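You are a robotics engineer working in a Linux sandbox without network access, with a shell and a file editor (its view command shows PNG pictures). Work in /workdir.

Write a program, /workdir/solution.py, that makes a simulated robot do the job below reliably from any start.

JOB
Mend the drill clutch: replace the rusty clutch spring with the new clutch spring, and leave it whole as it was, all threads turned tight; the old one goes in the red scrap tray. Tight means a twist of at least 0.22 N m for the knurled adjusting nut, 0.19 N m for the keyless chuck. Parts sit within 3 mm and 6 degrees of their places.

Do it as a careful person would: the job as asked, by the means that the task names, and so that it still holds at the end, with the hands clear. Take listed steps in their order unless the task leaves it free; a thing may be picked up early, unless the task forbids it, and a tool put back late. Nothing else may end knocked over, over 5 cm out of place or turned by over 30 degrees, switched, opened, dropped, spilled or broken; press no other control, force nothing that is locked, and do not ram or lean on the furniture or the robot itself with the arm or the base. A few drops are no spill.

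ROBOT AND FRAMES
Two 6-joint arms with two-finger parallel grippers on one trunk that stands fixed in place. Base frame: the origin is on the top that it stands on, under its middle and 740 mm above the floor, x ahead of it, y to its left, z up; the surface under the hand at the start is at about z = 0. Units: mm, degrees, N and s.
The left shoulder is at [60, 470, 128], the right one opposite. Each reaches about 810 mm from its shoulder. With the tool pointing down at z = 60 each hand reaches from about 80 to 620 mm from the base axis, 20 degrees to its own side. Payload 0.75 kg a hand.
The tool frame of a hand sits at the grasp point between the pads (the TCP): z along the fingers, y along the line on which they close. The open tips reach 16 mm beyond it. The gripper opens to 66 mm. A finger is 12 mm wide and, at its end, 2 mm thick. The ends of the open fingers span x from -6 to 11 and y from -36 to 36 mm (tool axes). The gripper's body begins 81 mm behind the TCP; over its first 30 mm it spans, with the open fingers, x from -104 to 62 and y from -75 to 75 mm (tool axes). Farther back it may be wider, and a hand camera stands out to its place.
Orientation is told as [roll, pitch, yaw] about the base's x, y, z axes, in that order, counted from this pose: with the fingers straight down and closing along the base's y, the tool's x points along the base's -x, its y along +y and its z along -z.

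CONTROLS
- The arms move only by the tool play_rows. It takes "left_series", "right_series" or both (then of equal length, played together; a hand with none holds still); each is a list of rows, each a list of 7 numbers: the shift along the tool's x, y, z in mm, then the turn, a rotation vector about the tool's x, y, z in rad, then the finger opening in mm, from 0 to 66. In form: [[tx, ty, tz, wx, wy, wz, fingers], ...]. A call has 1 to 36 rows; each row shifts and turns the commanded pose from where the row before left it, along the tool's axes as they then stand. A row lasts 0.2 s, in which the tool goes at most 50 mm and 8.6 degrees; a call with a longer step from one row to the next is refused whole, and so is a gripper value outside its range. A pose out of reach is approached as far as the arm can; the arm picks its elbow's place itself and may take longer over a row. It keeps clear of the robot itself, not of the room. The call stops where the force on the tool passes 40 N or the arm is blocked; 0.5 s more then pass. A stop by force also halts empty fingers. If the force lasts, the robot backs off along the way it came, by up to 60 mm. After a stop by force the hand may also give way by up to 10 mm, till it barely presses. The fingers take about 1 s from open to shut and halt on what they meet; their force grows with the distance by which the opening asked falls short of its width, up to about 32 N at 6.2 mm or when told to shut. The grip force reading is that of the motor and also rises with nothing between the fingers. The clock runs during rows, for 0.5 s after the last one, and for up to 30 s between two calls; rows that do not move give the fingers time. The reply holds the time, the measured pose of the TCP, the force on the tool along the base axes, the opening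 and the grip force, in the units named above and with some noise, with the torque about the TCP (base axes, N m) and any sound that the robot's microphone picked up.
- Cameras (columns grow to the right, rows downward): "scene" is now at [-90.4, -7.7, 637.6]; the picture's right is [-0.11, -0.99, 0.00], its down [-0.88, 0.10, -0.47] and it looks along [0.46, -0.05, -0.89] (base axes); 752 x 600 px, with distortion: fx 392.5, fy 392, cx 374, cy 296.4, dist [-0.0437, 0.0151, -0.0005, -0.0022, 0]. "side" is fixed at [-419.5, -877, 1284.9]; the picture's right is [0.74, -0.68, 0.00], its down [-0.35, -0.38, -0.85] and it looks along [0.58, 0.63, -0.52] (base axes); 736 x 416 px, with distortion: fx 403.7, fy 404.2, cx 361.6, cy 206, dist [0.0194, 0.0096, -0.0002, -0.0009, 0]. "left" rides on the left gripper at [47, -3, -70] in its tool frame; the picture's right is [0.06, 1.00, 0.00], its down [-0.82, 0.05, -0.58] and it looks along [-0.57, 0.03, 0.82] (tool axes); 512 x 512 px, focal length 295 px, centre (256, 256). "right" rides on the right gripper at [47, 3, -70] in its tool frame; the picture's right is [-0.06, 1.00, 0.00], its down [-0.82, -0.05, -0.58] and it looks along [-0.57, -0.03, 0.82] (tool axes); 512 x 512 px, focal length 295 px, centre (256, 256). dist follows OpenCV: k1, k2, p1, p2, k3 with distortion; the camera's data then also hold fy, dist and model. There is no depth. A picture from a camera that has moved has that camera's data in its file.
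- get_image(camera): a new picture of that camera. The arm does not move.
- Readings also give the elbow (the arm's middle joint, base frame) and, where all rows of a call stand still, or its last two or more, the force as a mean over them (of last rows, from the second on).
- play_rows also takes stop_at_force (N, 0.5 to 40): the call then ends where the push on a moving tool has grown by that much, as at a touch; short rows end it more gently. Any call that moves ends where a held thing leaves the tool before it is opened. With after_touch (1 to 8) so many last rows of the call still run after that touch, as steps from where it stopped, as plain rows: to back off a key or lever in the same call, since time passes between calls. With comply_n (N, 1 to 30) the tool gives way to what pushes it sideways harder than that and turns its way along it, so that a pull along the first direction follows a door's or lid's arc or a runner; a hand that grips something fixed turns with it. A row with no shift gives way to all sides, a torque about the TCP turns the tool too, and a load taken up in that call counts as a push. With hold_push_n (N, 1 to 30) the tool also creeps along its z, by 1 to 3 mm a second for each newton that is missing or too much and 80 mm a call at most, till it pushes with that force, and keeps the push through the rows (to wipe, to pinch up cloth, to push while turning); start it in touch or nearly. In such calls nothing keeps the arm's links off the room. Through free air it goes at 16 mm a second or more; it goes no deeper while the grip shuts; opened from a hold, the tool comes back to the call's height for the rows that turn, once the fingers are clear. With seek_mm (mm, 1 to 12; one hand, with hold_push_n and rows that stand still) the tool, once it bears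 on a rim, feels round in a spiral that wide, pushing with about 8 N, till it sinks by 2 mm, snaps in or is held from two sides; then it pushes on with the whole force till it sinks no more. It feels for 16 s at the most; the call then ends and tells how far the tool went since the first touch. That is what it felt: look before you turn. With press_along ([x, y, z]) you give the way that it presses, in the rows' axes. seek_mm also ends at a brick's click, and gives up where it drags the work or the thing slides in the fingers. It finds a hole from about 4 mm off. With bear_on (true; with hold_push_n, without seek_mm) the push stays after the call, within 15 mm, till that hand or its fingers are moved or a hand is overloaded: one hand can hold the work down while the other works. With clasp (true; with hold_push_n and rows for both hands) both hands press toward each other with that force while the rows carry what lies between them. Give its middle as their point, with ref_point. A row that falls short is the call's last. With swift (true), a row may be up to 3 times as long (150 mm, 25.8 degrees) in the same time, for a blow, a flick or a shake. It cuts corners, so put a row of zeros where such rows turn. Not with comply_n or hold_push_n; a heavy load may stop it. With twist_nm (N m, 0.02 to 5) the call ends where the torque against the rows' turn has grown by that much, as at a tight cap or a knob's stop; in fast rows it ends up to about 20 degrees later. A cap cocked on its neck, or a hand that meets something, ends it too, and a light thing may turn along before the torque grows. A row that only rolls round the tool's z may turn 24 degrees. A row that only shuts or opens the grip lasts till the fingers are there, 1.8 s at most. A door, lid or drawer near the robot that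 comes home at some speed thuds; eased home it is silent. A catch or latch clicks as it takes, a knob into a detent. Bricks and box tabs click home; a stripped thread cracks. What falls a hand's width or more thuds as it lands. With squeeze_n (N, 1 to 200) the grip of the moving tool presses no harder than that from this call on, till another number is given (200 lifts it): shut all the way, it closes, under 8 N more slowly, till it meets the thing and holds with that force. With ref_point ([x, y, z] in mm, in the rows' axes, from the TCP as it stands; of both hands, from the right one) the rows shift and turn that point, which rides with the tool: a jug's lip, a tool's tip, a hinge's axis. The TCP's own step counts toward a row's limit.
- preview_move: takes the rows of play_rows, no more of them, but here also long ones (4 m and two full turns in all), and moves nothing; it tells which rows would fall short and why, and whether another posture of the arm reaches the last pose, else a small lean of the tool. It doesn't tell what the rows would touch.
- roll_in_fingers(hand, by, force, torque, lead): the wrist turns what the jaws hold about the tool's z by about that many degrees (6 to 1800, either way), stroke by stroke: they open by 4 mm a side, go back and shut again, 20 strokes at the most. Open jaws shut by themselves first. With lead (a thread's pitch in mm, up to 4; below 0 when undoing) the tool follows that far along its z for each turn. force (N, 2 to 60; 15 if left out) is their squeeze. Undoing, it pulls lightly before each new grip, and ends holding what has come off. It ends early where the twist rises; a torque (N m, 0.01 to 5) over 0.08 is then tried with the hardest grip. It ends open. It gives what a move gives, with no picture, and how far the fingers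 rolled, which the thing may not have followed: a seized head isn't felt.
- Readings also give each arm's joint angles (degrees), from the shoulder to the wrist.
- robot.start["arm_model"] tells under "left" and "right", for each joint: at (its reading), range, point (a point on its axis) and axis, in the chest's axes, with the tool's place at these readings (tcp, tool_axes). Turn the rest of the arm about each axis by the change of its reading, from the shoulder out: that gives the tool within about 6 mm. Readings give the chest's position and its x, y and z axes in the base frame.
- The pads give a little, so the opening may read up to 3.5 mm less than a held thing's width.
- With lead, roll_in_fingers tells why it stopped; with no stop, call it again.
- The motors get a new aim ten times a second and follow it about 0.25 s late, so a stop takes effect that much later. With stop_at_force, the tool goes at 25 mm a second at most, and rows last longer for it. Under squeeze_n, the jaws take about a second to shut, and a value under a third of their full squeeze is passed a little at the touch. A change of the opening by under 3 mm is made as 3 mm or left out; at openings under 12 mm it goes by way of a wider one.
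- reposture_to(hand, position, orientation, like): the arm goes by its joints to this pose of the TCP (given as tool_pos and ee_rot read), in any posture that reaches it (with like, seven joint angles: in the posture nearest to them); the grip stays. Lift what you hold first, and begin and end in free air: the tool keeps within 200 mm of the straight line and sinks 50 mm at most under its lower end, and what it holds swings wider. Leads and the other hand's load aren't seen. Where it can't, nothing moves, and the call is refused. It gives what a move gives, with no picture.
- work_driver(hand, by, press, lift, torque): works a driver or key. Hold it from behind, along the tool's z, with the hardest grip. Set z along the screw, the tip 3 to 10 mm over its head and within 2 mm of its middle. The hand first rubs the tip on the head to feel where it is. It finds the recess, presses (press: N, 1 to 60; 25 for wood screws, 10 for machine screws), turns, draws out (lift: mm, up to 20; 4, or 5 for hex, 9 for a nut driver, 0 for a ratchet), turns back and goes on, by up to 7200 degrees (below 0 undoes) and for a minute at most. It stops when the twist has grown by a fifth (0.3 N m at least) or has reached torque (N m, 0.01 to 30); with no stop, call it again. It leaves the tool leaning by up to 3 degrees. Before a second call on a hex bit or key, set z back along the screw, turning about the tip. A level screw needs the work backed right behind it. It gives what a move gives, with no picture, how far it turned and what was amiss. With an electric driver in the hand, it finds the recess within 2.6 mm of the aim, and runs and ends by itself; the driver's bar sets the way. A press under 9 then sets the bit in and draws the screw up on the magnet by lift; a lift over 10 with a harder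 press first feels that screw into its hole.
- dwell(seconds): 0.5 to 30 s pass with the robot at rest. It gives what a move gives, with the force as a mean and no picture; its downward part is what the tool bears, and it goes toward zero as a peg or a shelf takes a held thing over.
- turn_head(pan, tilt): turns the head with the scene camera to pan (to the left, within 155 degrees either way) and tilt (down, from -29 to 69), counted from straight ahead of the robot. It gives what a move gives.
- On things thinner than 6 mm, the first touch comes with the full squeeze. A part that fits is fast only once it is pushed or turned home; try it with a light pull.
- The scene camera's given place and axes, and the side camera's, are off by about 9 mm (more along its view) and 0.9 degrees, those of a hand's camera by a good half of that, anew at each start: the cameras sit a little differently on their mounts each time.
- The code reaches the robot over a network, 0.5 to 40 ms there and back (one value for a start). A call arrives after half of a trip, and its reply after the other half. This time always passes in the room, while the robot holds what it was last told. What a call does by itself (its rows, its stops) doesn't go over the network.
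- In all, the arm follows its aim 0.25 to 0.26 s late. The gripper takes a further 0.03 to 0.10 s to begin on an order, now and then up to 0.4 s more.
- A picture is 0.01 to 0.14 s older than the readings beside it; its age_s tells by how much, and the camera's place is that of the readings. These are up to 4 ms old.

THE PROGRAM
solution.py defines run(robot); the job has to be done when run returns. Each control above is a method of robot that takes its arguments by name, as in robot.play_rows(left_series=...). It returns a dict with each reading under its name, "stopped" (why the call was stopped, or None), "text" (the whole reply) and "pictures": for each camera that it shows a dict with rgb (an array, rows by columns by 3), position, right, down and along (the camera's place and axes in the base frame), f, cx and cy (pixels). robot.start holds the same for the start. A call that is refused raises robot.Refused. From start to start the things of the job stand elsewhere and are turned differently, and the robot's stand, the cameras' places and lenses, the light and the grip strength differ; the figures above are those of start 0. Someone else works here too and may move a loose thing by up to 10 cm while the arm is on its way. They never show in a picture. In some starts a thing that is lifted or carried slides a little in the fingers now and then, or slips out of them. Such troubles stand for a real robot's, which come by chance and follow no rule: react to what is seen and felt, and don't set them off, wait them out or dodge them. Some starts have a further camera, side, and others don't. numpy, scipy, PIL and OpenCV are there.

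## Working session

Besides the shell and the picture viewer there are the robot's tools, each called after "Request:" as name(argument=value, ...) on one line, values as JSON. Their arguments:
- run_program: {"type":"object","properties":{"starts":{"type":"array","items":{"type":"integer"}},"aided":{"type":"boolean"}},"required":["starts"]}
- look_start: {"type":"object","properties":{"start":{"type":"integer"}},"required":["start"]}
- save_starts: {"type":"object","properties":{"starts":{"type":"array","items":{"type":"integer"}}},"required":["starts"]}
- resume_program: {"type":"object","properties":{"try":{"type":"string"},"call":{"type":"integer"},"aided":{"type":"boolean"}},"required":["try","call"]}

Start 0 reads:
clock: 0.0
left_tool_pos: [300.8, 470.4, 324.5]
left_ee_rot: [0.1, 0.7, -0.1]
left_force: [0.4, 0.2, 0.4]
left_torque: [0.01, 0.01, -0.02]
left_width: 66.0
left_grip_force: 0.1
left_joint angles: [0.0, -19.1, 0.0, 91.0, -0.1, 108.8, -0.2]
left_elbow: [18.2, 470.0, 431.1]
right_tool_pos: [300.5, -469.6, 325.0]
right_ee_rot: [0.0, 0.7, 0.3]
right_force: [0.8, -0.6, 0.1]
right_torque: [-0.02, 0.01, 0.0]
right_width: 66.0
right_grip_force: 0.1
right_joint angles: [0.1, -19.1, 0.0, 90.9, 0.0, 108.9, -0.2]
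right_elbow: [17.9, -470.0, 430.9]
chest position: [0.0, 0.1, 128.1]
chest axes: [[1.0, 0.0, 0.0], [0.0, 1.0, 0.0], [0.0, 0.0, 1.0]]
head pan, tilt: [-6.3, 62.3]
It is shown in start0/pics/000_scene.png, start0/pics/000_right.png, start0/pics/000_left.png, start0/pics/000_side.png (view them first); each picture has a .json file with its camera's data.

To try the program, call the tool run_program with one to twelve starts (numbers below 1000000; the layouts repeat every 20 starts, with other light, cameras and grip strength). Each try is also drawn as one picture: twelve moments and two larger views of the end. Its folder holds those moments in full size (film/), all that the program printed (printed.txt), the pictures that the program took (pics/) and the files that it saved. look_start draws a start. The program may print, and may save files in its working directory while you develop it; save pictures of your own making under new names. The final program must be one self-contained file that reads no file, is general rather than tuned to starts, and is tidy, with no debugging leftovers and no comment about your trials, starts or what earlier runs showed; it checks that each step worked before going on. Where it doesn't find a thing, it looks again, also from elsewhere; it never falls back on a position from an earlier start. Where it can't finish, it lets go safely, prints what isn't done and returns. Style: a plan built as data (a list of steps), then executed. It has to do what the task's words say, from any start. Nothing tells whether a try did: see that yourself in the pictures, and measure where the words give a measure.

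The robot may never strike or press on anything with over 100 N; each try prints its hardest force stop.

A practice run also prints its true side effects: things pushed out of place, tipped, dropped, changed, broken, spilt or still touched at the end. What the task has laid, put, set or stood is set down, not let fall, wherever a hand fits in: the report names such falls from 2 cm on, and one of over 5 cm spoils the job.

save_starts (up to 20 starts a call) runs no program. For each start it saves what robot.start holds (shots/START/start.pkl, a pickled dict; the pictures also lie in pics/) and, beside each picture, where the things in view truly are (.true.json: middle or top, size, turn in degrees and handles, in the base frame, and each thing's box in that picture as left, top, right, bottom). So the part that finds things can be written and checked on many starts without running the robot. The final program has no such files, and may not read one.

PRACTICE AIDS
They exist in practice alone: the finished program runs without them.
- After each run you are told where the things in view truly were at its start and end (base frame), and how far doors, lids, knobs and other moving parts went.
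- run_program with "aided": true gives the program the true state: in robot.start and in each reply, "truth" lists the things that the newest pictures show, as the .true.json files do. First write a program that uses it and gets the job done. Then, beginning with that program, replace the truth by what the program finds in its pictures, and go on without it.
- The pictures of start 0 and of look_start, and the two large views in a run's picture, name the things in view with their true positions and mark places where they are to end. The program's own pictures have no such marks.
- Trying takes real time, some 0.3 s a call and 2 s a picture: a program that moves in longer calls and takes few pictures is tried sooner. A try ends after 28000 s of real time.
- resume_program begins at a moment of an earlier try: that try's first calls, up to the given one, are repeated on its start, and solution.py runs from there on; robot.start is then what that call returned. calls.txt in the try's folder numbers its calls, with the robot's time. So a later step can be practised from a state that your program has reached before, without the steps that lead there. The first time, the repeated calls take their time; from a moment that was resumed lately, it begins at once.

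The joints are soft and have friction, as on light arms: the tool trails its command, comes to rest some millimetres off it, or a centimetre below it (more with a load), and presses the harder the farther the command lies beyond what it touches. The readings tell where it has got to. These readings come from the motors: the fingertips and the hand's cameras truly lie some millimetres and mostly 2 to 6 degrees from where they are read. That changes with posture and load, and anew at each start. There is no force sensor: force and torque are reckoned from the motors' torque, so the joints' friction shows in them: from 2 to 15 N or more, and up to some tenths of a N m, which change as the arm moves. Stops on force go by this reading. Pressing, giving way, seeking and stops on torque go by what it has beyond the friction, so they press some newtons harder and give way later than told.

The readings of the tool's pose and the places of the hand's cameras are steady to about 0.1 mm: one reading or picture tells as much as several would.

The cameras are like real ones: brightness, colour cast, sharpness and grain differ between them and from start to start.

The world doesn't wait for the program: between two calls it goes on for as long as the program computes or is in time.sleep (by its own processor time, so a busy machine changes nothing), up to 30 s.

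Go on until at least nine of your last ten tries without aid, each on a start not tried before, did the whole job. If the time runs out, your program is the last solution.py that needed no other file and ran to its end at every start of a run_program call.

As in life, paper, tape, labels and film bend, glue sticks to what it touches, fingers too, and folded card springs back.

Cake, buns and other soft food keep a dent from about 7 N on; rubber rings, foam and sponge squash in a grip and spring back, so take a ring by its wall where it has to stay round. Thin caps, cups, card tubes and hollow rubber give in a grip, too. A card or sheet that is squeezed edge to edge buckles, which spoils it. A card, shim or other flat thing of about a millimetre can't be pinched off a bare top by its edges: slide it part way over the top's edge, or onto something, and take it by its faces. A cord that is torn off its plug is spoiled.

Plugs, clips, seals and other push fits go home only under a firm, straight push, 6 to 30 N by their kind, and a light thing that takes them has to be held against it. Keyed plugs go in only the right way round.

```bash
cd /workdir; ls -laR . | head -60; for f in start0/pics/*.json; do echo $f; cat $f; echo; done; nproc; free -g; python3 -V
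```

```text
.:
total 16
drwxr-xr-x  4 agent agent 4096 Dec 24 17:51 .
drwxr-xr-x 22 root  root  4096 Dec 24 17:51 ..
drwxr-xr-x  2 agent agent 4096 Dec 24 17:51 pics
drwxr-xr-x  3 agent agent 4096 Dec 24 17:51 start0

./pics:
total 8
drwxr-xr-x 2 agent agent 4096 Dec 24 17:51 .
drwxr-xr-x 4 agent agent 4096 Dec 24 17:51 ..

./start0:
total 12
drwxr-xr-x 3 agent agent 4096 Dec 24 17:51 .
drwxr-xr-x 4 agent agent 4096 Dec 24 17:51 ..
drwxr-xr-x 2 agent agent 4096 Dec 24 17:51 pics

./start0/pics:
total 1716
drwxr-xr-x 2 agent agent   4096 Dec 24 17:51 .
drwxr-xr-x 3 agent agent   4096 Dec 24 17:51 ..
-rw-r--r-- 1 agent agent    195 Jan  1  1970 000_left.json
-rw-r--r-- 1 agent agent 326796 Jan  1  1970 000_left.png
-rw-r--r-- 1 agent agent    198 Jan  1  1970 000_right.json
-rw-r--r-- 1 agent agent 243818 Jan  1  1970 000_right.png
-rw-r--r-- 1 agent agent    275 Jan  1  1970 000_scene.json
-rw-r--r-- 1 agent agent 619957 Jan  1  1970 000_scene.png
-rw-r--r-- 1 agent agent    275 Jan  1  1970 000_side.json
-rw-r--r-- 1 agent agent 534386 Jan  1  1970 000_side.png
start0/pics/000_left.json
{"position": [253.8, 469.5, 395.8], "right": [-0.0589, 0.9983, 0.0006], "down": [0.8238, 0.0482, 0.5648], "along": [0.5638, 0.0337, -0.8252], "f": 294.7, "cx": 256.0, "cy": 256.0, "age_s": 0.032}
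start0/pics/000_right.json
{"position": [254.0, -466.9, 395.9], "right": [0.0552, 0.9985, -0.0026], "down": [0.8242, -0.0441, 0.5646], "along": [0.5636, -0.0333, -0.8254], "f": 294.7, "cx": 256.0, "cy": 256.0, "age_s": 0.027}
start0/pics/000_scene.json
{"position": [-90.4, -7.7, 637.6], "right": [-0.1102, -0.9939, 0.0], "down": [-0.8797, 0.0975, -0.4654], "along": [0.4626, -0.0513, -0.8851], "f": 392.5, "cx": 374.0, "cy": 296.4, "fy": 392.0, "dist": [-0.0437, 0.0151, -0.0005, -0.0022, 0], "model": "radial", "age_s": 0.026}
start0/pics/000_side.json
{"position": [-419.5, -877.0, 1284.9], "right": [0.7355, -0.6775, 0.0], "down": [-0.353, -0.3832, -0.8536], "along": [0.5783, 0.6278, -0.521], "f": 403.7, "cx": 361.6, "cy": 206.0, "fy": 404.2, "dist": [0.0194, 0.0096, -0.0002, -0.0009, 0], "model": "radial", "age_s": 0.043}
2
               total        used        free      shared  buff/cache   available
Mem:               3           0           3           0           0           3
Swap:              0           0           0
Python 3.13.15
```

View /workdir/start0/pics/000_scene.png

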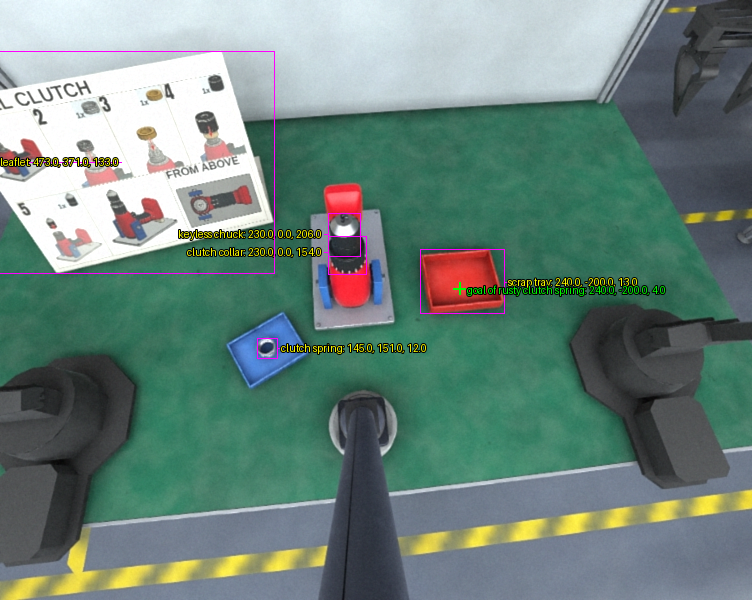

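View /workdir/start0/pics/000_right.png

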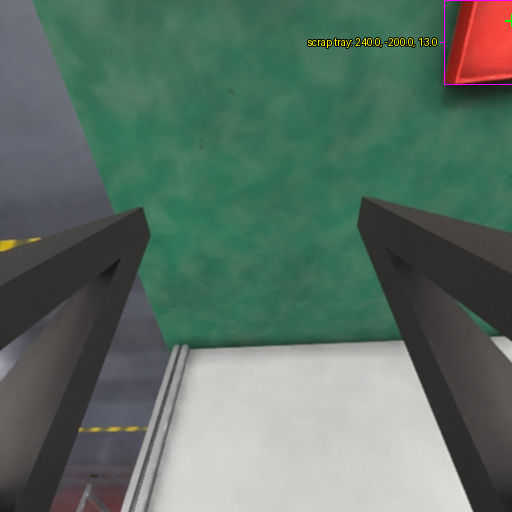

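View /workdir/start0/pics/000_left.png

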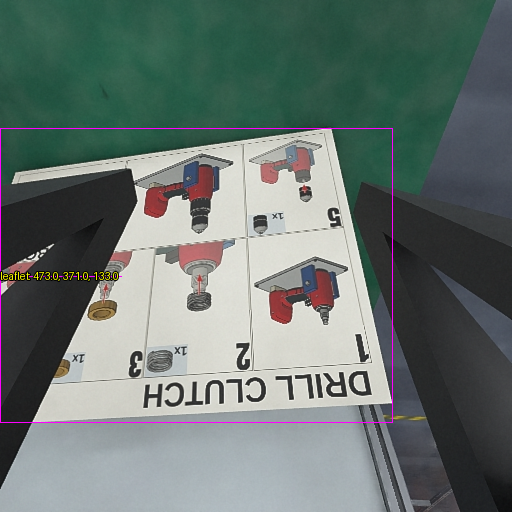

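View /workdir/start0/pics/000_side.png

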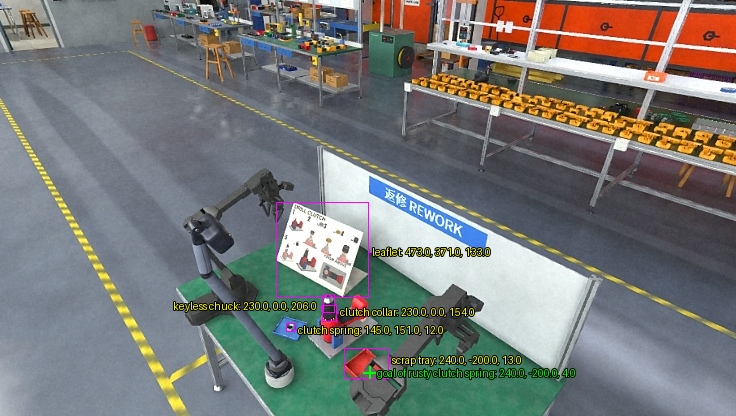

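Request:
save_starts(starts=[0,1,2,3,4,5,6,7,8,9,10,11,12,13,14,15,16,17,18,19])

```text
shots/0: start.pkl, pics/000_scene.true.json, pics/000_right.true.json, pics/000_left.true.json, pics/000_side.true.json
shots/1: start.pkl, pics/000_scene.true.json, pics/000_right.true.json, pics/000_left.true.json, pics/000_side.true.json
shots/2: start.pkl, pics/000_scene.true.json, pics/000_right.true.json, pics/000_left.true.json, pics/000_side.true.json
shots/3: start.pkl, pics/000_scene.true.json, pics/000_right.true.json, pics/000_left.true.json, pics/000_side.true.json
shots/4: start.pkl, pics/000_scene.true.json, pics/000_right.true.json, pics/000_left.true.json, pics/000_side.true.json
shots/5: start.pkl, pics/000_scene.true.json, pics/000_right.true.json, pics/000_left.true.json, pics/000_side.true.json
shots/6: start.pkl, pics/000_scene.true.json, pics/000_right.true.json, pics/000_left.true.json, pics/000_side.true.json
shots/7: start.pkl, pics/000_scene.true.json, pics/000_right.true.json, pics/000_left.true.json, pics/000_side.true.json
shots/8: start.pkl, pics/000_scene.true.json, pics/000_right.true.json, pics/000_left.true.json, pics/000_side.true.json
shots/9: start.pkl, pics/000_scene.true.json, pics/000_right.true.json, pics/000_left.true.json, pics/000_side.true.json
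shots/10: start.pkl, pics/000_scene.true.json, pics/000_right.true.json, pics/000_left.true.json, pics/000_side.true.json
shots/11: start.pkl, pics/000_scene.true.json, pics/000_right.true.json, pics/000_left.true.json, pics/000_side.true.json
shots/12: start.pkl, pics/000_scene.true.json, pics/000_right.true.json, pics/000_left.true.json, pics/000_side.true.json
shots/13: start.pkl, pics/000_scene.true.json, pics/000_right.true.json, pics/000_left.true.json, pics/000_side.true.json
shots/14: start.pkl, pics/000_scene.true.json, pics/000_right.true.json, pics/000_left.true.json, pics/000_side.true.json
shots/15: start.pkl, pics/000_scene.true.json, pics/000_right.true.json, pics/000_left.true.json, pics/000_side.true.json
shots/16: start.pkl, pics/000_scene.true.json, pics/000_right.true.json, pics/000_left.true.json, pics/000_side.true.json
shots/17: start.pkl, pics/000_scene.true.json, pics/000_right.true.json, pics/000_left.true.json, pics/000_side.true.json
shots/18: start.pkl, pics/000_scene.true.json, pics/000_right.true.json, pics/000_left.true.json, pics/000_side.true.json
shots/19: start.pkl, pics/000_scene.true.json, pics/000_right.true.json, pics/000_left.true.json, pics/000_side.true.json
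```

```bash
cd /workdir; ls shots/0 shots/0/pics; cat shots/0/pics/000_scene.true.json; echo; python3 -c "
import pickle,json
s=pickle.load(open('shots/0/start.pkl','rb'))
for k,v in s.items():
    if k=='pictures':
        for c,p in v.items(): print(c,{a:(b if a!='rgb' else b.shape) for a,b in p.items()})
    else: print(k,repr(v))
"; python3 -c "
import json
for i in range(20):
    t=json.load(open(f'/workdir/shots/{i}/pics/000_scene.true.json'))
    print(i,t)
" | cut -c1-1200; pip list 2>/dev/null
```

```text
shots/0:
pics
start.pkl

shots/0/pics:
000_left.json
000_left.png
000_left.true.json
000_right.json
000_right.png
000_right.true.json
000_scene.json
000_scene.png
000_scene.true.json
000_side.json
000_side.png
000_side.true.json
{"time_s": 0.0, "things": [{"name": "clutch spring", "centre": [145.0, 151.0, 12.0], "size": [32.0, 32.0, 16.0], "yaw": -62.0, "tilt": 0, "foot_top_z": [4.0, 20.0], "box": [257, 338, 277, 358]}, {"name": "clutch collar", "centre": [230.0, 0.0, 154.0], "size": [53.0, 53.0, 39.0], "yaw": -90.0, "tilt": 0, "foot_top_z": [134.0, 173.0], "box": [328, 236, 366, 274]}, {"name": "keyless chuck", "centre": [230.0, 0.0, 206.0], "size": [42.0, 42.0, 63.0], "yaw": -90.0, "tilt": 0, "foot_top_z": [174.0, 237.0], "box": [328, 213, 360, 256]}, {"name": "red scrap tray", "top": [240.0, -200.0, 4.0], "size": [122.0, 102.0], "yaw": -90.0}, {"name": "leaflet", "centre": [473.0, 371.0, 133.0], "size": [420.0, 193.0, 265.0], "yaw": -79.0, "tilt": 0, "foot_top_z": [0.0, 265.0], "box": [-17, 51, 274, 273]}, {"name": "scrap tray", "centre": [240.0, -200.0, 13.0], "size": [130.0, 110.0, 25.0], "yaw": -90.0, "tilt": 0, "foot_top_z": [0.0, 25.0], "box": [420, 249, 504, 313]}]}
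stopped None
text 'clock: 0.0\nleft_tool_pos: [300.8, 470.4, 324.5]\nleft_ee_rot: [0.1, 0.7, -0.1]\nleft_force: [0.4, 0.2, 0.4]\nleft_torque: [0.01, 0.01, -0.02]\nleft_width: 66.0\nleft_grip_force: 0.1\nleft_joint angles: [0.0, -19.1, 0.0, 91.0, -0.1, 108.8, -0.2]\nleft_elbow: [18.2, 470.0, 431.1]\nright_tool_pos: [300.5, -469.6, 325.0]\nright_ee_rot: [0.0, 0.7, 0.3]\nright_force: [0.8, -0.6, 0.1]\nright_torque: [-0.02, 0.01, 0.0]\nright_width: 66.0\nright_grip_force: 0.1\nright_joint angles: [0.1, -19.1, 0.0, 90.9, 0.0, 108.9, -0.2]\nright_elbow: [17.9, -470.0, 430.9]\nchest position: [0.0, 0.1, 128.1]\nchest axes: [[1.0, 0.0, 0.0], [0.0, 1.0, 0.0], [0.0, 0.0, 1.0]]\nhead pan, tilt: [-6.3, 62.3]'
clock 0.0
left_tool_pos [300.8, 470.4, 324.5]
left_ee_rot [0.1, 0.7, -0.1]
left_force [0.4, 0.2, 0.4]
left_torque [0.01, 0.01, -0.02]
left_width 66.0
left_grip_force 0.1
left_joint angles [0.0, -19.1, 0.0, 91.0, -0.1, 108.8, -0.2]
left_elbow [18.2, 470.0, 431.1]
right_tool_pos [300.5, -469.6, 325.0]
right_ee_rot [0.0, 0.7, 0.3]
right_force [0.8, -0.6, 0.1]
right_torque [-0.02, 0.01, 0.0]
right_width 66.0
right_grip_force 0.1
right_joint angles [0.1, -19.1, 0.0, 90.9, 0.0, 108.9, -0.2]
right_elbow [17.9, -470.0, 430.9]
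chest position [0.0, 0.1, 128.1]
chest axes [[1.0, 0.0, 0.0], [0.0, 1.0, 0.0], [0.0, 0.0, 1.0]]
head pan, tilt [-6.3, 62.3]
scene {'position': array([-90.4,  -7.7, 637.6]), 'right': array([-0.1102, -0.9939,  0.    ]), 'down': array([-0.8797,  0.0975, -0.4654]), 'along': array([ 0.4626, -0.0513, -0.8851]), 'f': 392.5, 'cx': 374.0, 'cy': 296.4, 'fy': 392.0, 'dist': array([-0.0437,  0.0151, -0.0005, -0.0022,  0.    ]), 'model': 'radial', 'age_s': 0.026, 'rgb': (600, 752, 3)}
right {'position': array([ 254. , -466.9,  395.9]), 'right': array([ 0.0552,  0.9985, -0.0026]), 'down': array([ 0.8242, -0.0441,  0.5646]), 'along': array([ 0.5636, -0.0333, -0.8254]), 'f': 294.7, 'cx': 256.0, 'cy': 256.0, 'age_s': 0.027, 'rgb': (512, 512, 3)}
left {'position': array([253.8, 469.5, 395.8]), 'right': array([-5.890e-02,  9.983e-01,  6.000e-04]), 'down': array([0.8238, 0.0482, 0.5648]), 'along': array([ 0.5638,  0.0337, -0.8252]), 'f': 294.7, 'cx': 256.0, 'cy': 256.0, 'age_s': 0.032, 'rgb': (512, 512, 3)}
side {'position': array([-419.5, -877. , 1284.9]), 'right': array([ 0.7355, -0.6775,  0.    ]), 'down': array([-0.353 , -0.3832, -0.8536]), 'along': array([ 0.5783,  0.6278, -0.521 ]), 'f': 403.7, 'cx': 361.6, 'cy': 206.0, 'fy': 404.2, 'dist': array([ 0.0194,  0.0096, -0.0002, -0.0009,  0.    ]), 'model': 'radial', 'age_s': 0.043, 'rgb': (416, 736, 3)}
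arm_model {'left': {'at': [-0.04, -19.12, 0.0, 90.99, -0.09, 108.85, -0.17], 'range': [[-175.0, 175.0], [-104.0, 70.0], [0.0, 0.0], [2.0, 178.0], [-175.0, 175.0], [-105.0, 126.0], [-175.0, 175.0]], 'point': [[60.0, 470.0, -48.0], [60.0, 470.0, 0.0], [60.0, 470.0, 0.0], [18.0, 470.0, 303.0], [208.1, 470.1, 365.2], [303.1, 470.2, 396.4], [301.8, 470.3, 291.6]], 'axis': [[0.0, 0.0, -1.0], [-0.0007, 1.0, 0.0], [0.0, 0.0, 0.0], [-0.0007, 1.0, 0.0], [-0.9503, -0.0007, -0.3112], [-0.0012, 1.0, 0.0014], [0.0124, -0.0014, 0.9999]], 'slides': [False, False, False, False, False, False, False], 'tcp': [300.7, 470.5, 196.6], 'tool_axes': [[-0.9999, 0.001, 0.0116], [0.001, 1.0, 0.0014], [-0.0116, 0.0014, -0.9999]]}, 'right': {'at': [0.09, -19.12, 0.0, 90.93, -0.01, 108.93, -0.22], 'range': [[-175.0, 175.0], [-104.0, 70.0], [0.0, 0.0], [2.0, 178.0], [-175.0, 175.0], [-105.0, 126.0], [-175.0, 175.0]], 'point': [[60.0, -470.0, -48.0], [60.0, -470.0, 0.0], [60.0, -470.0, 0.0], [18.0, -470.1, 303.0], [208.0, -469.8, 365.4], [303.0, -469.6, 396.6], [301.6, -469.6, 291.9]], 'axis': [[0.0, 0.0, 1.0], [-0.0016, 1.0, 0.0], [0.0, 0.0, 0.0], [-0.0016, 1.0, 0.0], [0.95, 0.0015, 0.3122], [-0.0015, 1.0, -0.0002], [-0.0129, -0.0003, -0.9999]], 'slides': [False, False, False, False, False, False, False], 'tcp': [300.5, -469.7, 196.9], 'tool_axes': [[-0.9999, -0.0045, 0.0121], [-0.0045, 1.0, -0.0002], [-0.0121, -0.0003, -0.9999]]}}
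0 {'time_s': 0.0, 'things': [{'name': 'clutch spring', 'centre': [145.0, 151.0, 12.0], 'size': [32.0, 32.0, 16.0], 'yaw': -62.0, 'tilt': 0, 'foot_top_z': [4.0, 20.0], 'box': [257, 338, 277, 358]}, {'name': 'clutch collar', 'centre': [230.0, 0.0, 154.0], 'size': [53.0, 53.0, 39.0], 'yaw': -90.0, 'tilt': 0, 'foot_top_z': [134.0, 173.0], 'box': [328, 236, 366, 274]}, {'name': 'keyless chuck', 'centre': [230.0, 0.0, 206.0], 'size': [42.0, 42.0, 63.0], 'yaw': -90.0, 'tilt': 0, 'foot_top_z': [174.0, 237.0], 'box': [328, 213, 360, 256]}, {'name': 'red scrap tray', 'top': [240.0, -200.0, 4.0], 'size': [122.0, 102.0], 'yaw': -90.0}, {'name': 'leaflet', 'centre': [473.0, 371.0, 133.0], 'size': [420.0, 193.0, 265.0], 'yaw': -79.0, 'tilt': 0, 'foot_top_z': [0.0, 265.0], 'box': [-17, 51, 274, 273]}, {'name': 'scrap tray', 'centre': [240.0, -200.0, 13.0], 'size': [130.0, 110.0, 25.0], 'yaw': -90.0, 'tilt': 0, 'foot_top_z': [0.0, 25.0], 'box': [420, 249, 504, 313]}]}
1 {'time_s': 0.0, 'things': [{'name': 'clutch spring', 'centre': [220.0, 87.0, 12.0], 'size': [32.0, 32.0, 16.0], 'yaw': -72.0, 'tilt': 0, 'foot_top_z': [4.0, 20.0], 'box': [240, 359, 259, 377]}, {'name': 'clutch collar', 'centre': [280.0, -100.0, 154.0], 'size': [53.0, 53.0, 39.0], 'yaw': -90.0, 'tilt': 0, 'foot_top_z': [134.0, 173.0], 'box': [303, 254, 336, 287]}, {'name': 'keyless chuck', 'centre': [280.0, -100.0, 206.0], 'size': [42.0, 42.0, 63.0], 'yaw': -90.0, 'tilt': 0, 'foot_top_z': [174.0, 237.0], 'box': [301, 234, 330, 271]}, {'name': 'red scrap tray', 'top': [290.0, -300.0, 4.0], 'size': [122.0, 102.0], 'yaw': -90.0}, {'name': 'scrap tray', 'centre': [290.0, -300.0, 13.0], 'size': [130.0, 110.0, 25.0], 'yaw': -90.0, 'tilt': 0, 'foot_top_z': [0.0, 25.0], 'box': [373, 243, 447, 304]}]}
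2 {'time_s': 0.0, 'things': [{'name': 'clutch spring', 'centre': [220.0, 258.0, 12.0], 'size': [32.0, 32.0, 16.0], 'yaw': -108.0, 'tilt': 0, 'foot_top_z': [4.0, 20.0], 'box': [207, 296, 226, 314]}, {'name': 'clutch collar', 'centre': [180.0, 100.0, 154.0], 'size': [53.0, 53.0, 39.0], 'yaw': -90.0, 'tilt': 0, 'foot_top_z': [134.0, 173.0], 'box': [265, 263, 305, 304]}, {'name': 'keyless chuck', 'centre': [180.0, 100.0, 206.0], 'size': [42.0, 42.0, 63.0], 'yaw': -90.0, 'tilt': 0, 'foot_top_z': [174.0, 237.0], 'box': [260, 246, 297, 288]}, {'name': 'red scrap tray', 'top': [190.0, -100.0, 4.0], 'size': [122.0, 102.0], 'yaw': -90.0}, {'name': 'leaflet', 'centre': [454.0, 416.0, 133.0], 'size': [420.0, 193.0, 265.0], 'yaw': -91.0, 'tilt': 0, 'foot_top_z': [0.0, 265.0], 'box': [-17, 79, 260, 255]}, {'name': 'spares tray', 'centre': [220.0, 258.0, 6.0], 'size': [110.0, 90.0, 12.0], 'yaw': -108.0, 'tilt': 0, 'foot_top_z': [0.0, 12.0], 'box': [179, 280, 255, 336]}]}
3 {'time_s': 0.0, 'things': [{'name': 'clutch spring', 'centre': [162.0, 99.0, 12.0], 'size': [32.0, 32.0, 16.0], 'yaw': -98.0, 'tilt': 0, 'foot_top_z': [4.0, 20.0], 'box': [260, 392, 281, 413]}, {'name': 'clutch collar', 'centre': [180.0, -50.0, 154.0], 'size': [53.0, 53.0, 39.0], 'yaw': -90.0, 'tilt': 0, 'foot_top_z': [134.0, 173.0], 'box': [336, 315, 376, 356]}, {'name': 'keyless chuck', 'centre': [180.0, -50.0, 206.0], 'size': [42.0, 42.0, 63.0], 'yaw': -90.0, 'tilt': 0, 'foot_top_z': [174.0, 237.0], 'box': [337, 293, 371, 339]}, {'name': 'red scrap tray', 'top': [190.0, -250.0, 4.0], 'size': [122.0, 102.0], 'yaw': -90.0}, {'name': 'scrap tray', 'centre': [190.0, -250.0, 13.0], 'size': [130.0, 110.0, 25.0], 'yaw': -90.0, 'tilt': 0, 'foot_top_z': [0.0, 25.0], 'box': [426, 306, 521, 382]}, {'name': 'leaflet', 'centre':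 [523.0, 180.0, 133.0], 'size': [420.0, 193.0, 265.0], 'yaw': -83.0, 'tilt': 0, 'foot_top_z': [0.0, 265.0], 'box': [19, 90, 328, 313]}]}
4 {'time_s': 0.0, 'things': [{'name': 'clutch spring', 'centre': [240.0, 191.0, 12.0], 'size': [32.0, 32.0, 16.0], 'yaw': -65.0, 'tilt': 0, 'foot_top_z': [4.0, 20.0], 'box': [285, 285, 301, 301]}, {'name': 'clutch collar', 'centre': [280.0, 0.0, 154.0], 'size': [53.0, 53.0, 39.0], 'yaw': -90.0, 'tilt': 0, 'foot_top_z': [134.0, 173.0], 'box': [376, 226, 408, 260]}, {'name': 'keyless chuck', 'centre': [280.0, 0.0, 206.0], 'size': [42.0, 42.0, 63.0], 'yaw': -90.0, 'tilt': 0, 'foot_top_z': [174.0, 237.0], 'box': [379, 204, 407, 243]}, {'name': 'red scrap tray', 'top': [290.0, -200.0, 4.0], 'size': [122.0, 102.0], 'yaw': -90.0}, {'name': 'leaflet', 'centre': [482.0, 367.0, 133.0], 'size': [420.0, 193.0, 265.0], 'yaw': -91.0, 'tilt': 0, 'foot_top_z': [0.0, 265.0], 'box': [96, 73, 334, 242]}, {'name': 'scrap tray', 'centre': [290.0, -200.0, 13.0], 'size': [130.0, 110.0, 25.0], 'yaw': -90.0, 'tilt': 0, 'foot_top_z': [0.0, 25.0], 'box': [452, 258, 521, 315]}, {'name': 'spares tray', 'centre': [240.0, 191.0, 6.0], 'size': [110.0, 90.0, 12.0], 'yaw': -65.0, 'tilt': 0, 'foot_top_z': [0.0, 12.0], 'box': [262, 268, 326, 323]}]}
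5 {'time_s': 0.0, 'things': [{'name': 'clutch spring', 'centre': [246.0, 335.0, 12.0], 'size': [32.0, 32.0, 16.0], 'yaw': -105.0, 'tilt': 0, 'foot_top_z': [4.0, 20.0], 'box': [233, 251, 248, 265]}, {'name': 'clutch collar', 'centre': [180.0, 100.0, 154.0], 'size': [53.0, 53.0, 39.0], 'yaw': -90.0, 'tilt': 0, 'foot_top_z': [134.0, 173.0], 'box': [311, 240, 342, 272]}, {'name': 'keyless chuck', 'centre': [180.0, 100.0, 206.0], 'size': [42.0, 42.0, 63.0], 'yaw': -90.0, 'tilt': 0, 'foot_top_z': [174.0, 237.0], 'box': [308, 224, 337, 258]}, {'name': 'red scrap tray', 'top': [190.0, -100.0, 4.0], 'size': [122.0, 102.0], 'yaw': -90.0}, {'name': 'leaflet', 'centre': [458.0, 399.0, 133.0], 'size': [420.0, 193.0, 265.0], 'yaw': -95.0, 'tilt': 0, 'foot_top_z': [0.0, 265.0], 'box': [87, 71, 318, 229]}, {'name': 'spares tray', 'centre': [246.0, 335.0, 6.0], 'size': [110.0, 90.0, 12.0], 'yaw': -105.0, 'tilt': 0, 'foot_top_z': [0.0, 12.0], 'box': [212, 238, 270, 282]}]}
6 {'time_s': 0.0, 'things': [{'name': 'clutch spring', 'centre': [128.0, 177.0, 12.0], 'size': [32.0, 32.0, 16.0], 'yaw': -117.0, 'tilt': 0, 'foot_top_z': [4.0, 20.0], 'box': [484, 427, 493, 436]}, {'name': 'clutch collar', 'centre': [130.0, -50.0, 154.0], 'size': [53.0, 53.0, 39.0], 'yaw': -90.0, 'tilt': 0, 'foot_top_z': [134.0, 173.0], 'box': [550, 404, 563, 417]}, {'name': 'keyless chuck', 'centre': [130.0, -50.0, 206.0], 'size': [42.0, 42.0, 63.0], 'yaw': -90.0, 'tilt': 0, 'foot_top_z': [174.0, 237.0], 'box': [552, 389, 563, 407]}, {'name': 'red scrap tray', 'top': [140.0, -250.0, 4.0], 'size': [122.0, 102.0], 'yaw': -90.0}, {'name': 'leaflet', 'centre': [408.0, 240.0, 133.0], 'size': [420.0, 193.0, 265.0], 'yaw': -106.0, 'tilt': 0, 'foot_top_z': [0.0, 265.0], 'box': [423, 319, 538, 418]}, {'name': 'scrap tray', 'centre':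 [140.0, -250.0, 13.0], 'size': [130.0, 110.0, 25.0], 'yaw': -90.0, 'tilt': 0, 'foot_top_z': [0.0, 25.0], 'box': [585, 431, 625, 461]}]}
7 {'time_s': 0.0, 'things': [{'name': 'clutch spring', 'centre': [275.0, 213.0, 12.0], 'size': [32.0, 32.0, 16.0], 'yaw': -60.0, 'tilt': 0, 'foot_top_z': [4.0, 20.0], 'box': [393, 429, 402, 437]}, {'name': 'clutch collar', 'centre': [180.0, 50.0, 154.0], 'size': [53.0, 53.0, 39.0], 'yaw': -90.0, 'tilt': 0, 'foot_top_z': [134.0, 173.0], 'box': [432, 430, 449, 449]}, {'name': 'keyless chuck', 'centre': [180.0, 50.0, 206.0], 'size': [42.0, 42.0, 63.0], 'yaw': -90.0, 'tilt': 0, 'foot_top_z': [174.0, 237.0], 'box': [435, 420, 449, 439]}, {'name': 'red scrap tray', 'top': [190.0, -150.0, 4.0], 'size': [122.0, 102.0], 'yaw': -90.0}, {'name': 'spares tray', 'centre': [275.0, 213.0, 6.0], 'size': [110.0, 90.0, 12.0], 'yaw': -60.0, 'tilt': 0, 'foot_top_z': [0.0, 12.0], 'box': [380, 421, 415, 448]}, {'name': 'leaflet', 'centre': [511.0, 344.0, 133.0], 'size': [420.0, 193.0, 265.0], 'yaw': -101.0, 'tilt': 0, 'foot_top_z': [0.0, 265.0], 'box': [330, 312, 437, 417]}]}
8 {'time_s': 0.0, 'things': [{'name': 'clutch spring', 'centre': [407.0, 96.0, 12.0], 'size': [32.0, 32.0, 16.0], 'yaw': -115.0, 'tilt': 0, 'foot_top_z': [4.0, 20.0], 'box': [368, 372, 378, 383]}, {'name': 'clutch collar', 'centre': [280.0, -100.0, 154.0], 'size': [53.0, 53.0, 39.0], 'yaw': -90.0, 'tilt': 0, 'foot_top_z': [134.0, 173.0], 'box': [382, 396, 404, 419]}, {'name': 'keyless chuck', 'centre': [280.0, -100.0, 206.0], 'size': [42.0, 42.0, 63.0], 'yaw': -90.0, 'tilt': 0, 'foot_top_z': [174.0, 237.0], 'box': [385, 380, 403, 406]}, {'name': 'red scrap tray', 'top': [290.0, -300.0, 4.0], 'size': [122.0, 102.0], 'yaw': -90.0}, {'name': 'scrap tray', 'centre': [290.0, -300.0, 13.0], 'size':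 [130.0, 110.0, 25.0], 'yaw': -90.0, 'tilt': 0, 'foot_top_z': [0.0, 25.0], 'box': [420, 463, 459, 515]}]}
9 {'time_s': 0.0, 'things': [{'name': 'clutch spring', 'centre': [151.0, 64.0, 12.0], 'size': [32.0, 32.0, 16.0], 'yaw': -75.0, 'tilt': 0, 'foot_top_z': [4.0, 20.0], 'box': [280, 346, 301, 366]}, {'name': 'clutch collar', 'centre': [180.0, -100.0, 154.0], 'size': [53.0, 53.0, 39.0], 'yaw': -90.0, 'tilt': 0, 'foot_top_z': [134.0, 173.0], 'box': [364, 259, 403, 298]}, {'name': 'keyless chuck', 'centre': [180.0, -100.0, 206.0], 'size': [42.0, 42.0, 63.0], 'yaw': -90.0, 'tilt': 0, 'foot_top_z': [174.0, 237.0], 'box': [368, 236, 401, 280]}, {'name': 'red scrap tray', 'top': [190.0, -300.0, 4.0], 'size': [122.0, 102.0], 'yaw': -90.0}, {'name': 'leaflet', 'centre': [412.0, 230.0, 133.0], 'size': [420.0, 193.0, 265.0], 'yaw': -87.0, 'tilt': 0, 'foot_top_z': [0.0, 265.0], 'box': [-17, 89, 302, 330]}, {'name': 'scrap tray', 'centre': [190.0, -300.0, 13.0], 'size': [130.0, 110.0, 25.0], 'yaw': -90.0, 'tilt': 0, 'foot_top_z': [0.0, 25.0], 'box': [441, 250, 532, 323]}]}
10 {'time_s': 0.0, 'things': [{'name': 'clutch spring', 'centre': [330.0, 254.0, 12.0], 'size': [32.0, 32.0, 16.0], 'yaw': -68.0, 'tilt': 0, 'foot_top_z': [4.0, 20.0], 'box': [303, 276, 317, 290]}, {'name': 'clutch collar', 'centre': [230.0, 50.0, 154.0], 'size': [53.0, 53.0, 39.0], 'yaw': -90.0, 'tilt': 0, 'foot_top_z': [134.0, 173.0], 'box': [377, 289, 409, 322]}, {'name': 'keyless chuck', 'centre': [230.0, 50.0, 206.0], 'size': [42.0, 42.0, 63.0], 'yaw': -90.0, 'tilt': 0, 'foot_top_z': [174.0, 237.0], 'box': [381, 269, 409, 307]}, {'name': 'red scrap tray', 'top': [240.0, -150.0, 4.0], 'size': [122.0, 102.0], 'yaw': -90.0}, {'name': 'spares tray', 'centre': [330.0, 254.0, 6.0], 'size': [110.0, 90.0, 12.0], 'yaw':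 -68.0, 'tilt': 0, 'foot_top_z': [0.0, 12.0], 'box': [285, 266, 336, 306]}, {'name': 'leaflet', 'centre': [585.0, 335.0, 133.0], 'size': [420.0, 193.0, 265.0], 'yaw': -79.0, 'tilt': 0, 'foot_top_z': [0.0, 265.0], 'box': [208, 99, 395, 236]}]}
11 {'time_s': 0.0, 'things': [{'name': 'clutch spring', 'centre': [202.0, 289.0, 12.0], 'size': [32.0, 32.0, 16.0], 'yaw': -97.0, 'tilt': 0, 'foot_top_z': [4.0, 20.0], 'box': [268, 251, 284, 265]}, {'name': 'clutch collar', 'centre': [180.0, 100.0, 154.0], 'size': [53.0, 53.0, 39.0], 'yaw': -90.0, 'tilt': 0, 'foot_top_z': [134.0, 173.0], 'box': [334, 233, 365, 265]}, {'name': 'keyless chuck', 'centre': [180.0, 100.0, 206.0], 'size': [42.0, 42.0, 63.0], 'yaw': -90.0, 'tilt': 0, 'foot_top_z': [174.0, 237.0], 'box': [334, 215, 361, 251]}, {'name': 'red scrap tray', 'top': [190.0, -100.0, 4.0], 'size': [122.0, 102.0], 'yaw': -90.0}, {'name': 'leaflet', 'centre': [459.0, 392.0, 133.0], 'size': [420.0, 193.0, 265.0], 'yaw': -94.0, 'tilt': 0, 'foot_top_z': [0.0, 265.0], 'box': [140, 35, 354, 217]}, {'name': 'spares tray', 'centre': [202.0, 289.0, 6.0], 'size': [110.0, 90.0, 12.0], 'yaw': -97.0, 'tilt': 0, 'foot_top_z': [0.0, 12.0], 'box': [247, 236, 306, 284]}]}
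12 {'time_s': 0.0, 'things': [{'name': 'clutch spring', 'centre': [336.0, 266.0, 12.0], 'size': [32.0, 32.0, 16.0], 'yaw': -58.0, 'tilt': 0, 'foot_top_z': [4.0, 20.0], 'box': [214, 297, 230, 311]}, {'name': 'clutch collar', 'centre': [280.0, 50.0, 154.0], 'size': [53.0, 53.0, 39.0], 'yaw': -90.0, 'tilt': 0, 'foot_top_z': [134.0, 173.0], 'box': [287, 256, 318, 288]}, {'name': 'keyless chuck', 'centre': [280.0, 50.0, 206.0], 'size': [42.0, 42.0, 63.0], 'yaw': -90.0, 'tilt': 0, 'foot_top_z': [174.0, 237.0], 'box': [283, 240, 311, 273]}, {'name': 'red scrap tray', 'top': [290.0, -150.0, 4.0], 'size': [122.0, 102.0], 'yaw': -90.0}, {'name': 'spares tray', 'centre': [336.0, 266.0, 6.0], 'size': [110.0, 90.0, 12.0], 'yaw': -58.0, 'tilt': 0, 'foot_top_z': [0.0, 12.0], 'box': [193, 280, 253, 333]}, {'name': 'leaflet', 'centre': [603.0, 349.0, 133.0], 'size': [420.0, 193.0, 265.0], 'yaw': -82.0, 'tilt': 0, 'foot_top_z': [0.0, 265.0], 'box': [31, 110, 279, 280]}]}
13 {'time_s': 0.0, 'things': [{'name': 'clutch spring', 'centre': [202.0, 156.0, 12.0], 'size': [32.0, 32.0, 16.0], 'yaw': -93.0, 'tilt': 0, 'foot_top_z': [4.0, 20.0], 'box': [253, 341, 272, 360]}, {'name': 'clutch collar', 'centre': [280.0, 0.0, 154.0], 'size': [53.0, 53.0, 39.0], 'yaw': -90.0, 'tilt': 0, 'foot_top_z': [134.0, 173.0], 'box': [313, 241, 348, 278]}, {'name': 'keyless chuck', 'centre': [280.0, 0.0, 206.0], 'size': [42.0, 42.0, 63.0], 'yaw': -90.0, 'tilt': 0, 'foot_top_z': [174.0, 237.0], 'box': [312, 221, 342, 260]}, {'name': 'red scrap tray', 'top': [290.0, -200.0, 4.0], 'size': [122.0, 102.0], 'yaw': -90.0}, {'name': 'leaflet', 'centre': [499.0, 336.0, 133.0], 'size': [420.0, 193.0, 265.0], 'yaw': -100.0, 'tilt': 0, 'foot_top_z': [0.0, 265.0], 'box': [-7, 120, 277, 283]}, {'name': 'scrap tray', 'centre':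 [290.0, -200.0, 13.0], 'size': [130.0, 110.0, 25.0], 'yaw': -90.0, 'tilt': 0, 'foot_top_z': [0.0, 25.0], 'box': [399, 248, 476, 309]}]}
14 {'time_s': 0.0, 'things': [{'name': 'clutch spring', 'centre': [244.0, 178.0, 12.0], 'size': [32.0, 32.0, 16.0], 'yaw': -75.0, 'tilt': 0, 'foot_top_z': [4.0, 20.0], 'box': [226, 366, 245, 385]}, {'name': 'clutch collar', 'centre': [180.0, 0.0, 154.0], 'size': [53.0, 53.0, 39.0], 'yaw': -90.0, 'tilt': 0, 'foot_top_z': [134.0, 173.0], 'box': [307, 339, 344, 377]}, {'name': 'keyless chuck', 'centre': [180.0, 0.0, 206.0], 'size': [42.0, 42.0, 63.0], 'yaw': -90.0, 'tilt': 0, 'foot_top_z': [174.0, 237.0], 'box': [305, 322, 338, 362]}, {'name': 'red scrap tray', 'top': [190.0, -200.0, 4.0], 'size': [122.0, 102.0], 'yaw': -90.0}, {'name': 'scrap tray', 'centre': [190.0, -200.0, 13.0], 'size': [130.0, 110.0, 25.0], 'yaw': -90.0, 'tilt': 0, 'foot_top_z': [0.0, 25.0], 'box': [397, 334, 479, 402]}, {'name': 'spares tray', 'centre': [244.0, 178.0, 6.0], 'size': [110.0, 90.0, 12.0], 'yaw': -75.0, 'tilt': 0, 'foot_top_z': [0.0, 12.0], 'box': [202, 346, 272, 411]}, {'name': 'leaflet', 'centre': [566.0, 195.0, 133.0], 'size': [420.0, 193.0, 265.0], 'yaw': -90.0, 'tilt': 0, 'foot_top_z': [0.0, 265.0], 'box': [78, 133, 324, 301]}]}
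15 {'time_s': 0.0, 'things': [{'name': 'clutch spring', 'centre': [138.0, 169.0, 12.0], 'size': [32.0, 32.0, 16.0], 'yaw': -65.0, 'tilt': 0, 'foot_top_z': [4.0, 20.0], 'box': [241, 381, 261, 401]}, {'name': 'clutch collar', 'centre': [230.0, 0.0, 154.0], 'size': [53.0, 53.0, 39.0], 'yaw': -90.0, 'tilt': 0, 'foot_top_z': [134.0, 173.0], 'box': [315, 274, 350, 311]}, {'name': 'keyless chuck', 'centre': [230.0, 0.0, 206.0], 'size': [42.0, 42.0, 63.0], 'yaw': -90.0, 'tilt': 0, 'foot_top_z': [174.0, 237.0], 'box': [314, 255, 344, 295]}, {'name': 'red scrap tray', 'top': [240.0, -200.0, 4.0], 'size': [122.0, 102.0], 'yaw': -90.0}, {'name': 'leaflet', 'centre': [527.0, 317.0, 133.0], 'size': [420.0, 193.0, 265.0], 'yaw': -79.0, 'tilt': 0, 'foot_top_z': [0.0, 265.0], 'box': [-8, 98, 287, 300]}, {'name': 'scrap tray', 'centre': [240.0, -200.0, 13.0], 'size': [130.0, 110.0, 25.0], 'yaw': -90.0, 'tilt': 0, 'foot_top_z': [0.0, 25.0], 'box': [401, 280, 480, 343]}]}
16 {'time_s': 0.0, 'things': [{'name': 'clutch spring', 'centre': [244.0, 224.0, 12.0], 'size': [32.0, 32.0, 16.0], 'yaw': -119.0, 'tilt': 0, 'foot_top_z': [4.0, 20.0], 'box': [401, 456, 412, 465]}, {'name': 'clutch collar', 'centre': [230.0, 50.0, 154.0], 'size': [53.0, 53.0, 39.0], 'yaw': -90.0, 'tilt': 0, 'foot_top_z': [134.0, 173.0], 'box': [459, 439, 468, 456]}, {'name': 'keyless chuck', 'centre': [230.0, 50.0, 206.0], 'size': [42.0, 42.0, 63.0], 'yaw': -90.0, 'tilt': 0, 'foot_top_z': [174.0, 237.0], 'box': [459, 426, 467, 446]}, {'name': 'red scrap tray', 'top': [240.0, -150.0, 4.0], 'size': [122.0, 102.0], 'yaw': -90.0}, {'name': 'leaflet', 'centre': [503.0, 369.0, 133.0], 'size': [420.0, 193.0, 265.0], 'yaw': -100.0, 'tilt': 0, 'foot_top_z': [0.0, 265.0], 'box': [329, 324, 452, 439]}, {'name': 'spares tray', 'centre':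 [244.0, 224.0, 6.0], 'size': [110.0, 90.0, 12.0], 'yaw': -119.0, 'tilt': 0, 'foot_top_z': [0.0, 12.0], 'box': [386, 445, 427, 479]}]}
17 {'time_s': 0.0, 'things': [{'name': 'clutch spring', 'centre': [337.0, 224.0, 12.0], 'size': [32.0, 32.0, 16.0], 'yaw': -115.0, 'tilt': 0, 'foot_top_z': [4.0, 20.0], 'box': [328, 426, 338, 435]}, {'name': 'clutch collar', 'centre': [230.0, 50.0, 154.0], 'size': [53.0, 53.0, 39.0], 'yaw': -90.0, 'tilt': 0, 'foot_top_z': [134.0, 173.0], 'box': [307, 426, 326, 445]}, {'name': 'keyless chuck', 'centre': [230.0, 50.0, 206.0], 'size': [42.0, 42.0, 63.0], 'yaw': -90.0, 'tilt': 0, 'foot_top_z': [174.0, 237.0], 'box': [308, 411, 323, 433]}, {'name': 'red scrap tray', 'top': [240.0, -150.0, 4.0], 'size': [122.0, 102.0], 'yaw': -90.0}, {'name': 'leaflet', 'centre': [579.0, 316.0, 133.0], 'size': [420.0, 193.0, 265.0], 'yaw': -81.0, 'tilt': 0, 'foot_top_z': [0.0, 265.0], 'box': [339, 306, 449, 434]}, {'name': 'spares tray', 'centre': [337.0, 224.0, 6.0], 'size': [110.0, 90.0, 12.0], 'yaw': -115.0, 'tilt': 0, 'foot_top_z': [0.0, 12.0], 'box': [323, 419, 349, 444]}]}
18 {'time_s': 0.0, 'things': [{'name': 'clutch spring', 'centre': [118.0, 312.0, 12.0], 'size': [32.0, 32.0, 16.0], 'yaw': -66.0, 'tilt': 0, 'foot_top_z': [4.0, 20.0], 'box': [289, 247, 307, 264]}, {'name': 'clutch collar', 'centre': [180.0, 100.0, 154.0], 'size': [53.0, 53.0, 39.0], 'yaw': -90.0, 'tilt': 0, 'foot_top_z': [134.0, 173.0], 'box': [399, 217, 436, 254]}, {'name': 'keyless chuck', 'centre': [180.0, 100.0, 206.0], 'size': [42.0, 42.0, 63.0], 'yaw': -90.0, 'tilt': 0, 'foot_top_z': [174.0, 237.0], 'box': [405, 196, 437, 238]}, {'name': 'red scrap tray', 'top': [190.0, -100.0, 4.0], 'size': [122.0, 102.0], 'yaw': -90.0}, {'name': 'leaflet', 'centre': [576.0, 276.0, 133.0], 'size':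 [420.0, 193.0, 265.0], 'yaw': -89.0, 'tilt': 0, 'foot_top_z': [0.0, 265.0], 'box': [313, -14, 549, 172]}, {'name': 'spares tray', 'centre': [118.0, 312.0, 6.0], 'size': [110.0, 90.0, 12.0], 'yaw': -66.0, 'tilt': 0, 'foot_top_z': [0.0, 12.0], 'box': [268, 235, 328, 280]}]}
19 {'time_s': 0.0, 'things': [{'name': 'clutch spring', 'centre': [80.0, 178.0, 12.0], 'size': [32.0, 32.0, 16.0], 'yaw': -64.0, 'tilt': 0, 'foot_top_z': [4.0, 20.0], 'box': [232, 342, 255, 363]}, {'name': 'clutch collar', 'centre': [180.0, 0.0, 154.0], 'size': [53.0, 53.0, 39.0], 'yaw': -90.0, 'tilt': 0, 'foot_top_z': [134.0, 173.0], 'box': [326, 227, 365, 267]}, {'name': 'keyless chuck', 'centre': [180.0, 0.0, 206.0], 'size': [42.0, 42.0, 63.0], 'yaw': -90.0, 'tilt': 0, 'foot_top_z': [174.0, 237.0], 'box': [326, 202, 360, 249]}, {'name': 'red scrap tray', 'top': [190.0, -200.0, 4.0], 'size': [122.0, 102.0], 'yaw': -90.0}, {'name': 'leaflet', 'centre': [510.0, 240.0, 133.0], 'size': [420.0, 193.0, 265.0], 'yaw': -70.0, 'tilt': 0, 'foot_top_z': [0.0, 265.0], 'box': [1, -15, 334, 226]}, {'name': 'scrap tray', 'centre': [190.0, -200.0, 13.0], 'size': [130.0, 110.0, 25.0], 'yaw': -90.0, 'tilt': 0, 'foot_top_z': [0.0, 25.0], 'box': [421, 238, 508, 306]}]}
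```

```bash
cd /workdir; python3 -c "
import cv2,numpy as np,json,pickle
ims=[]
for i in range(20):
    im=cv2.imread(f'shots/{i}/pics/000_scene.png')
    j=json.load(open(f'shots/{i}/pics/000_scene.json'))
    s=pickle.load(open(f'shots/{i}/start.pkl','rb'))
    print(i,im.shape,j['position'],j['f'],s['head pan, tilt'],list(s['pictures']),s['left_tool_pos'],s['right_tool_pos'],s['chest position'], s['arm_model']['left']['point'][1])
    im=cv2.resize(im,(500,400),interpolation=cv2.INTER_AREA)
    cv2.putText(im,str(i),(5,25),0,1,(0,255,255),2)
    ims.append(im)
for k in range(2):
    sub=ims[k*10:(k+1)*10]+[np.zeros_like(ims[0])]*2
    cv2.imwrite(f'pics/all{k}.png',np.vstack([np.hstack(sub[r*4:r*4+4]) for r in range(3)]))
"; python3 -c "import scipy,cv2,numpy;print(scipy.__version__,cv2.__version__,numpy.__version__)"
```

```text
0 (600, 752, 3) [-90.4, -7.7, 637.6] 392.5 [-6.3, 62.3] ['scene', 'right', 'left', 'side'] [300.8, 470.4, 324.5] [300.5, -469.6, 325.0] [0.0, 0.1, 128.1] [60.0, 470.0, 0.0]
1 (600, 752, 3) [-90.2, -31.8, 644.3] 340.0 [-24.5, 57.1] ['scene', 'right', 'left', 'side'] [300.9, 470.1, 324.7] [259.3, -241.5, 388.1] [0.0, -0.2, 128.0] [60.0, 470.0, 0.0]
2 (600, 752, 3) [-91.0, -4.2, 636.9] 370.9 [-3.5, 62.9] ['scene', 'right', 'left', 'side'] [271.4, 318.3, 388.3] [300.8, -470.3, 325.0] [0.0, 0.1, 127.9] [60.0, 470.0, 0.0]
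3 (600, 752, 3) [-84.5, -16.4, 644.7] 406.9 [-12.3, 56.7] ['scene', 'right', 'left', 'side'] [300.4, 469.4, 325.4] [287.4, -206.5, 387.2] [0.0, 0.1, 128.0] [60.0, 470.0, 0.0]
4 (600, 752, 3) [-88.8, 6.5, 639.0] 343.6 [5.2, 61.2] ['scene', 'right', 'left', 'side'] [300.8, 469.9, 325.2] [300.9, -469.8, 325.1] [0.1, -0.0, 128.0] [60.0, 470.0, 0.0]
5 (600, 752, 3) [-99.5, 1.5, 630.2] 300.2 [1.4, 68.8] ['scene', 'right', 'left', 'side'] [248.9, 337.1, 388.8] [300.4, -470.1, 325.3] [0.1, -0.1, 128.0] [60.0, 470.0, 0.0]
1.16.1 4.12.0 2.3.5Traceback (most recent call last):
  File "<string>", line 8, in <module>
    print(i,im.shape,j['position'],j['f'],s['head pan, tilt'],list(s['pictures']),s['left_tool_pos'],s['right_tool_pos'],s['chest position'], s['arm_model']['left']['point'][1])
                                          ~^^^^^^^^^^^^^^^^^^
KeyError: 'head pan, tilt'
```

View /workdir/pics/all0.png

```text
The path /workdir/pics/all0.png does not exist. Please provide a valid path.
```

View /workdir/pics/all1.png

```text
The path /workdir/pics/all1.png does not exist. Please provide a valid path.
```

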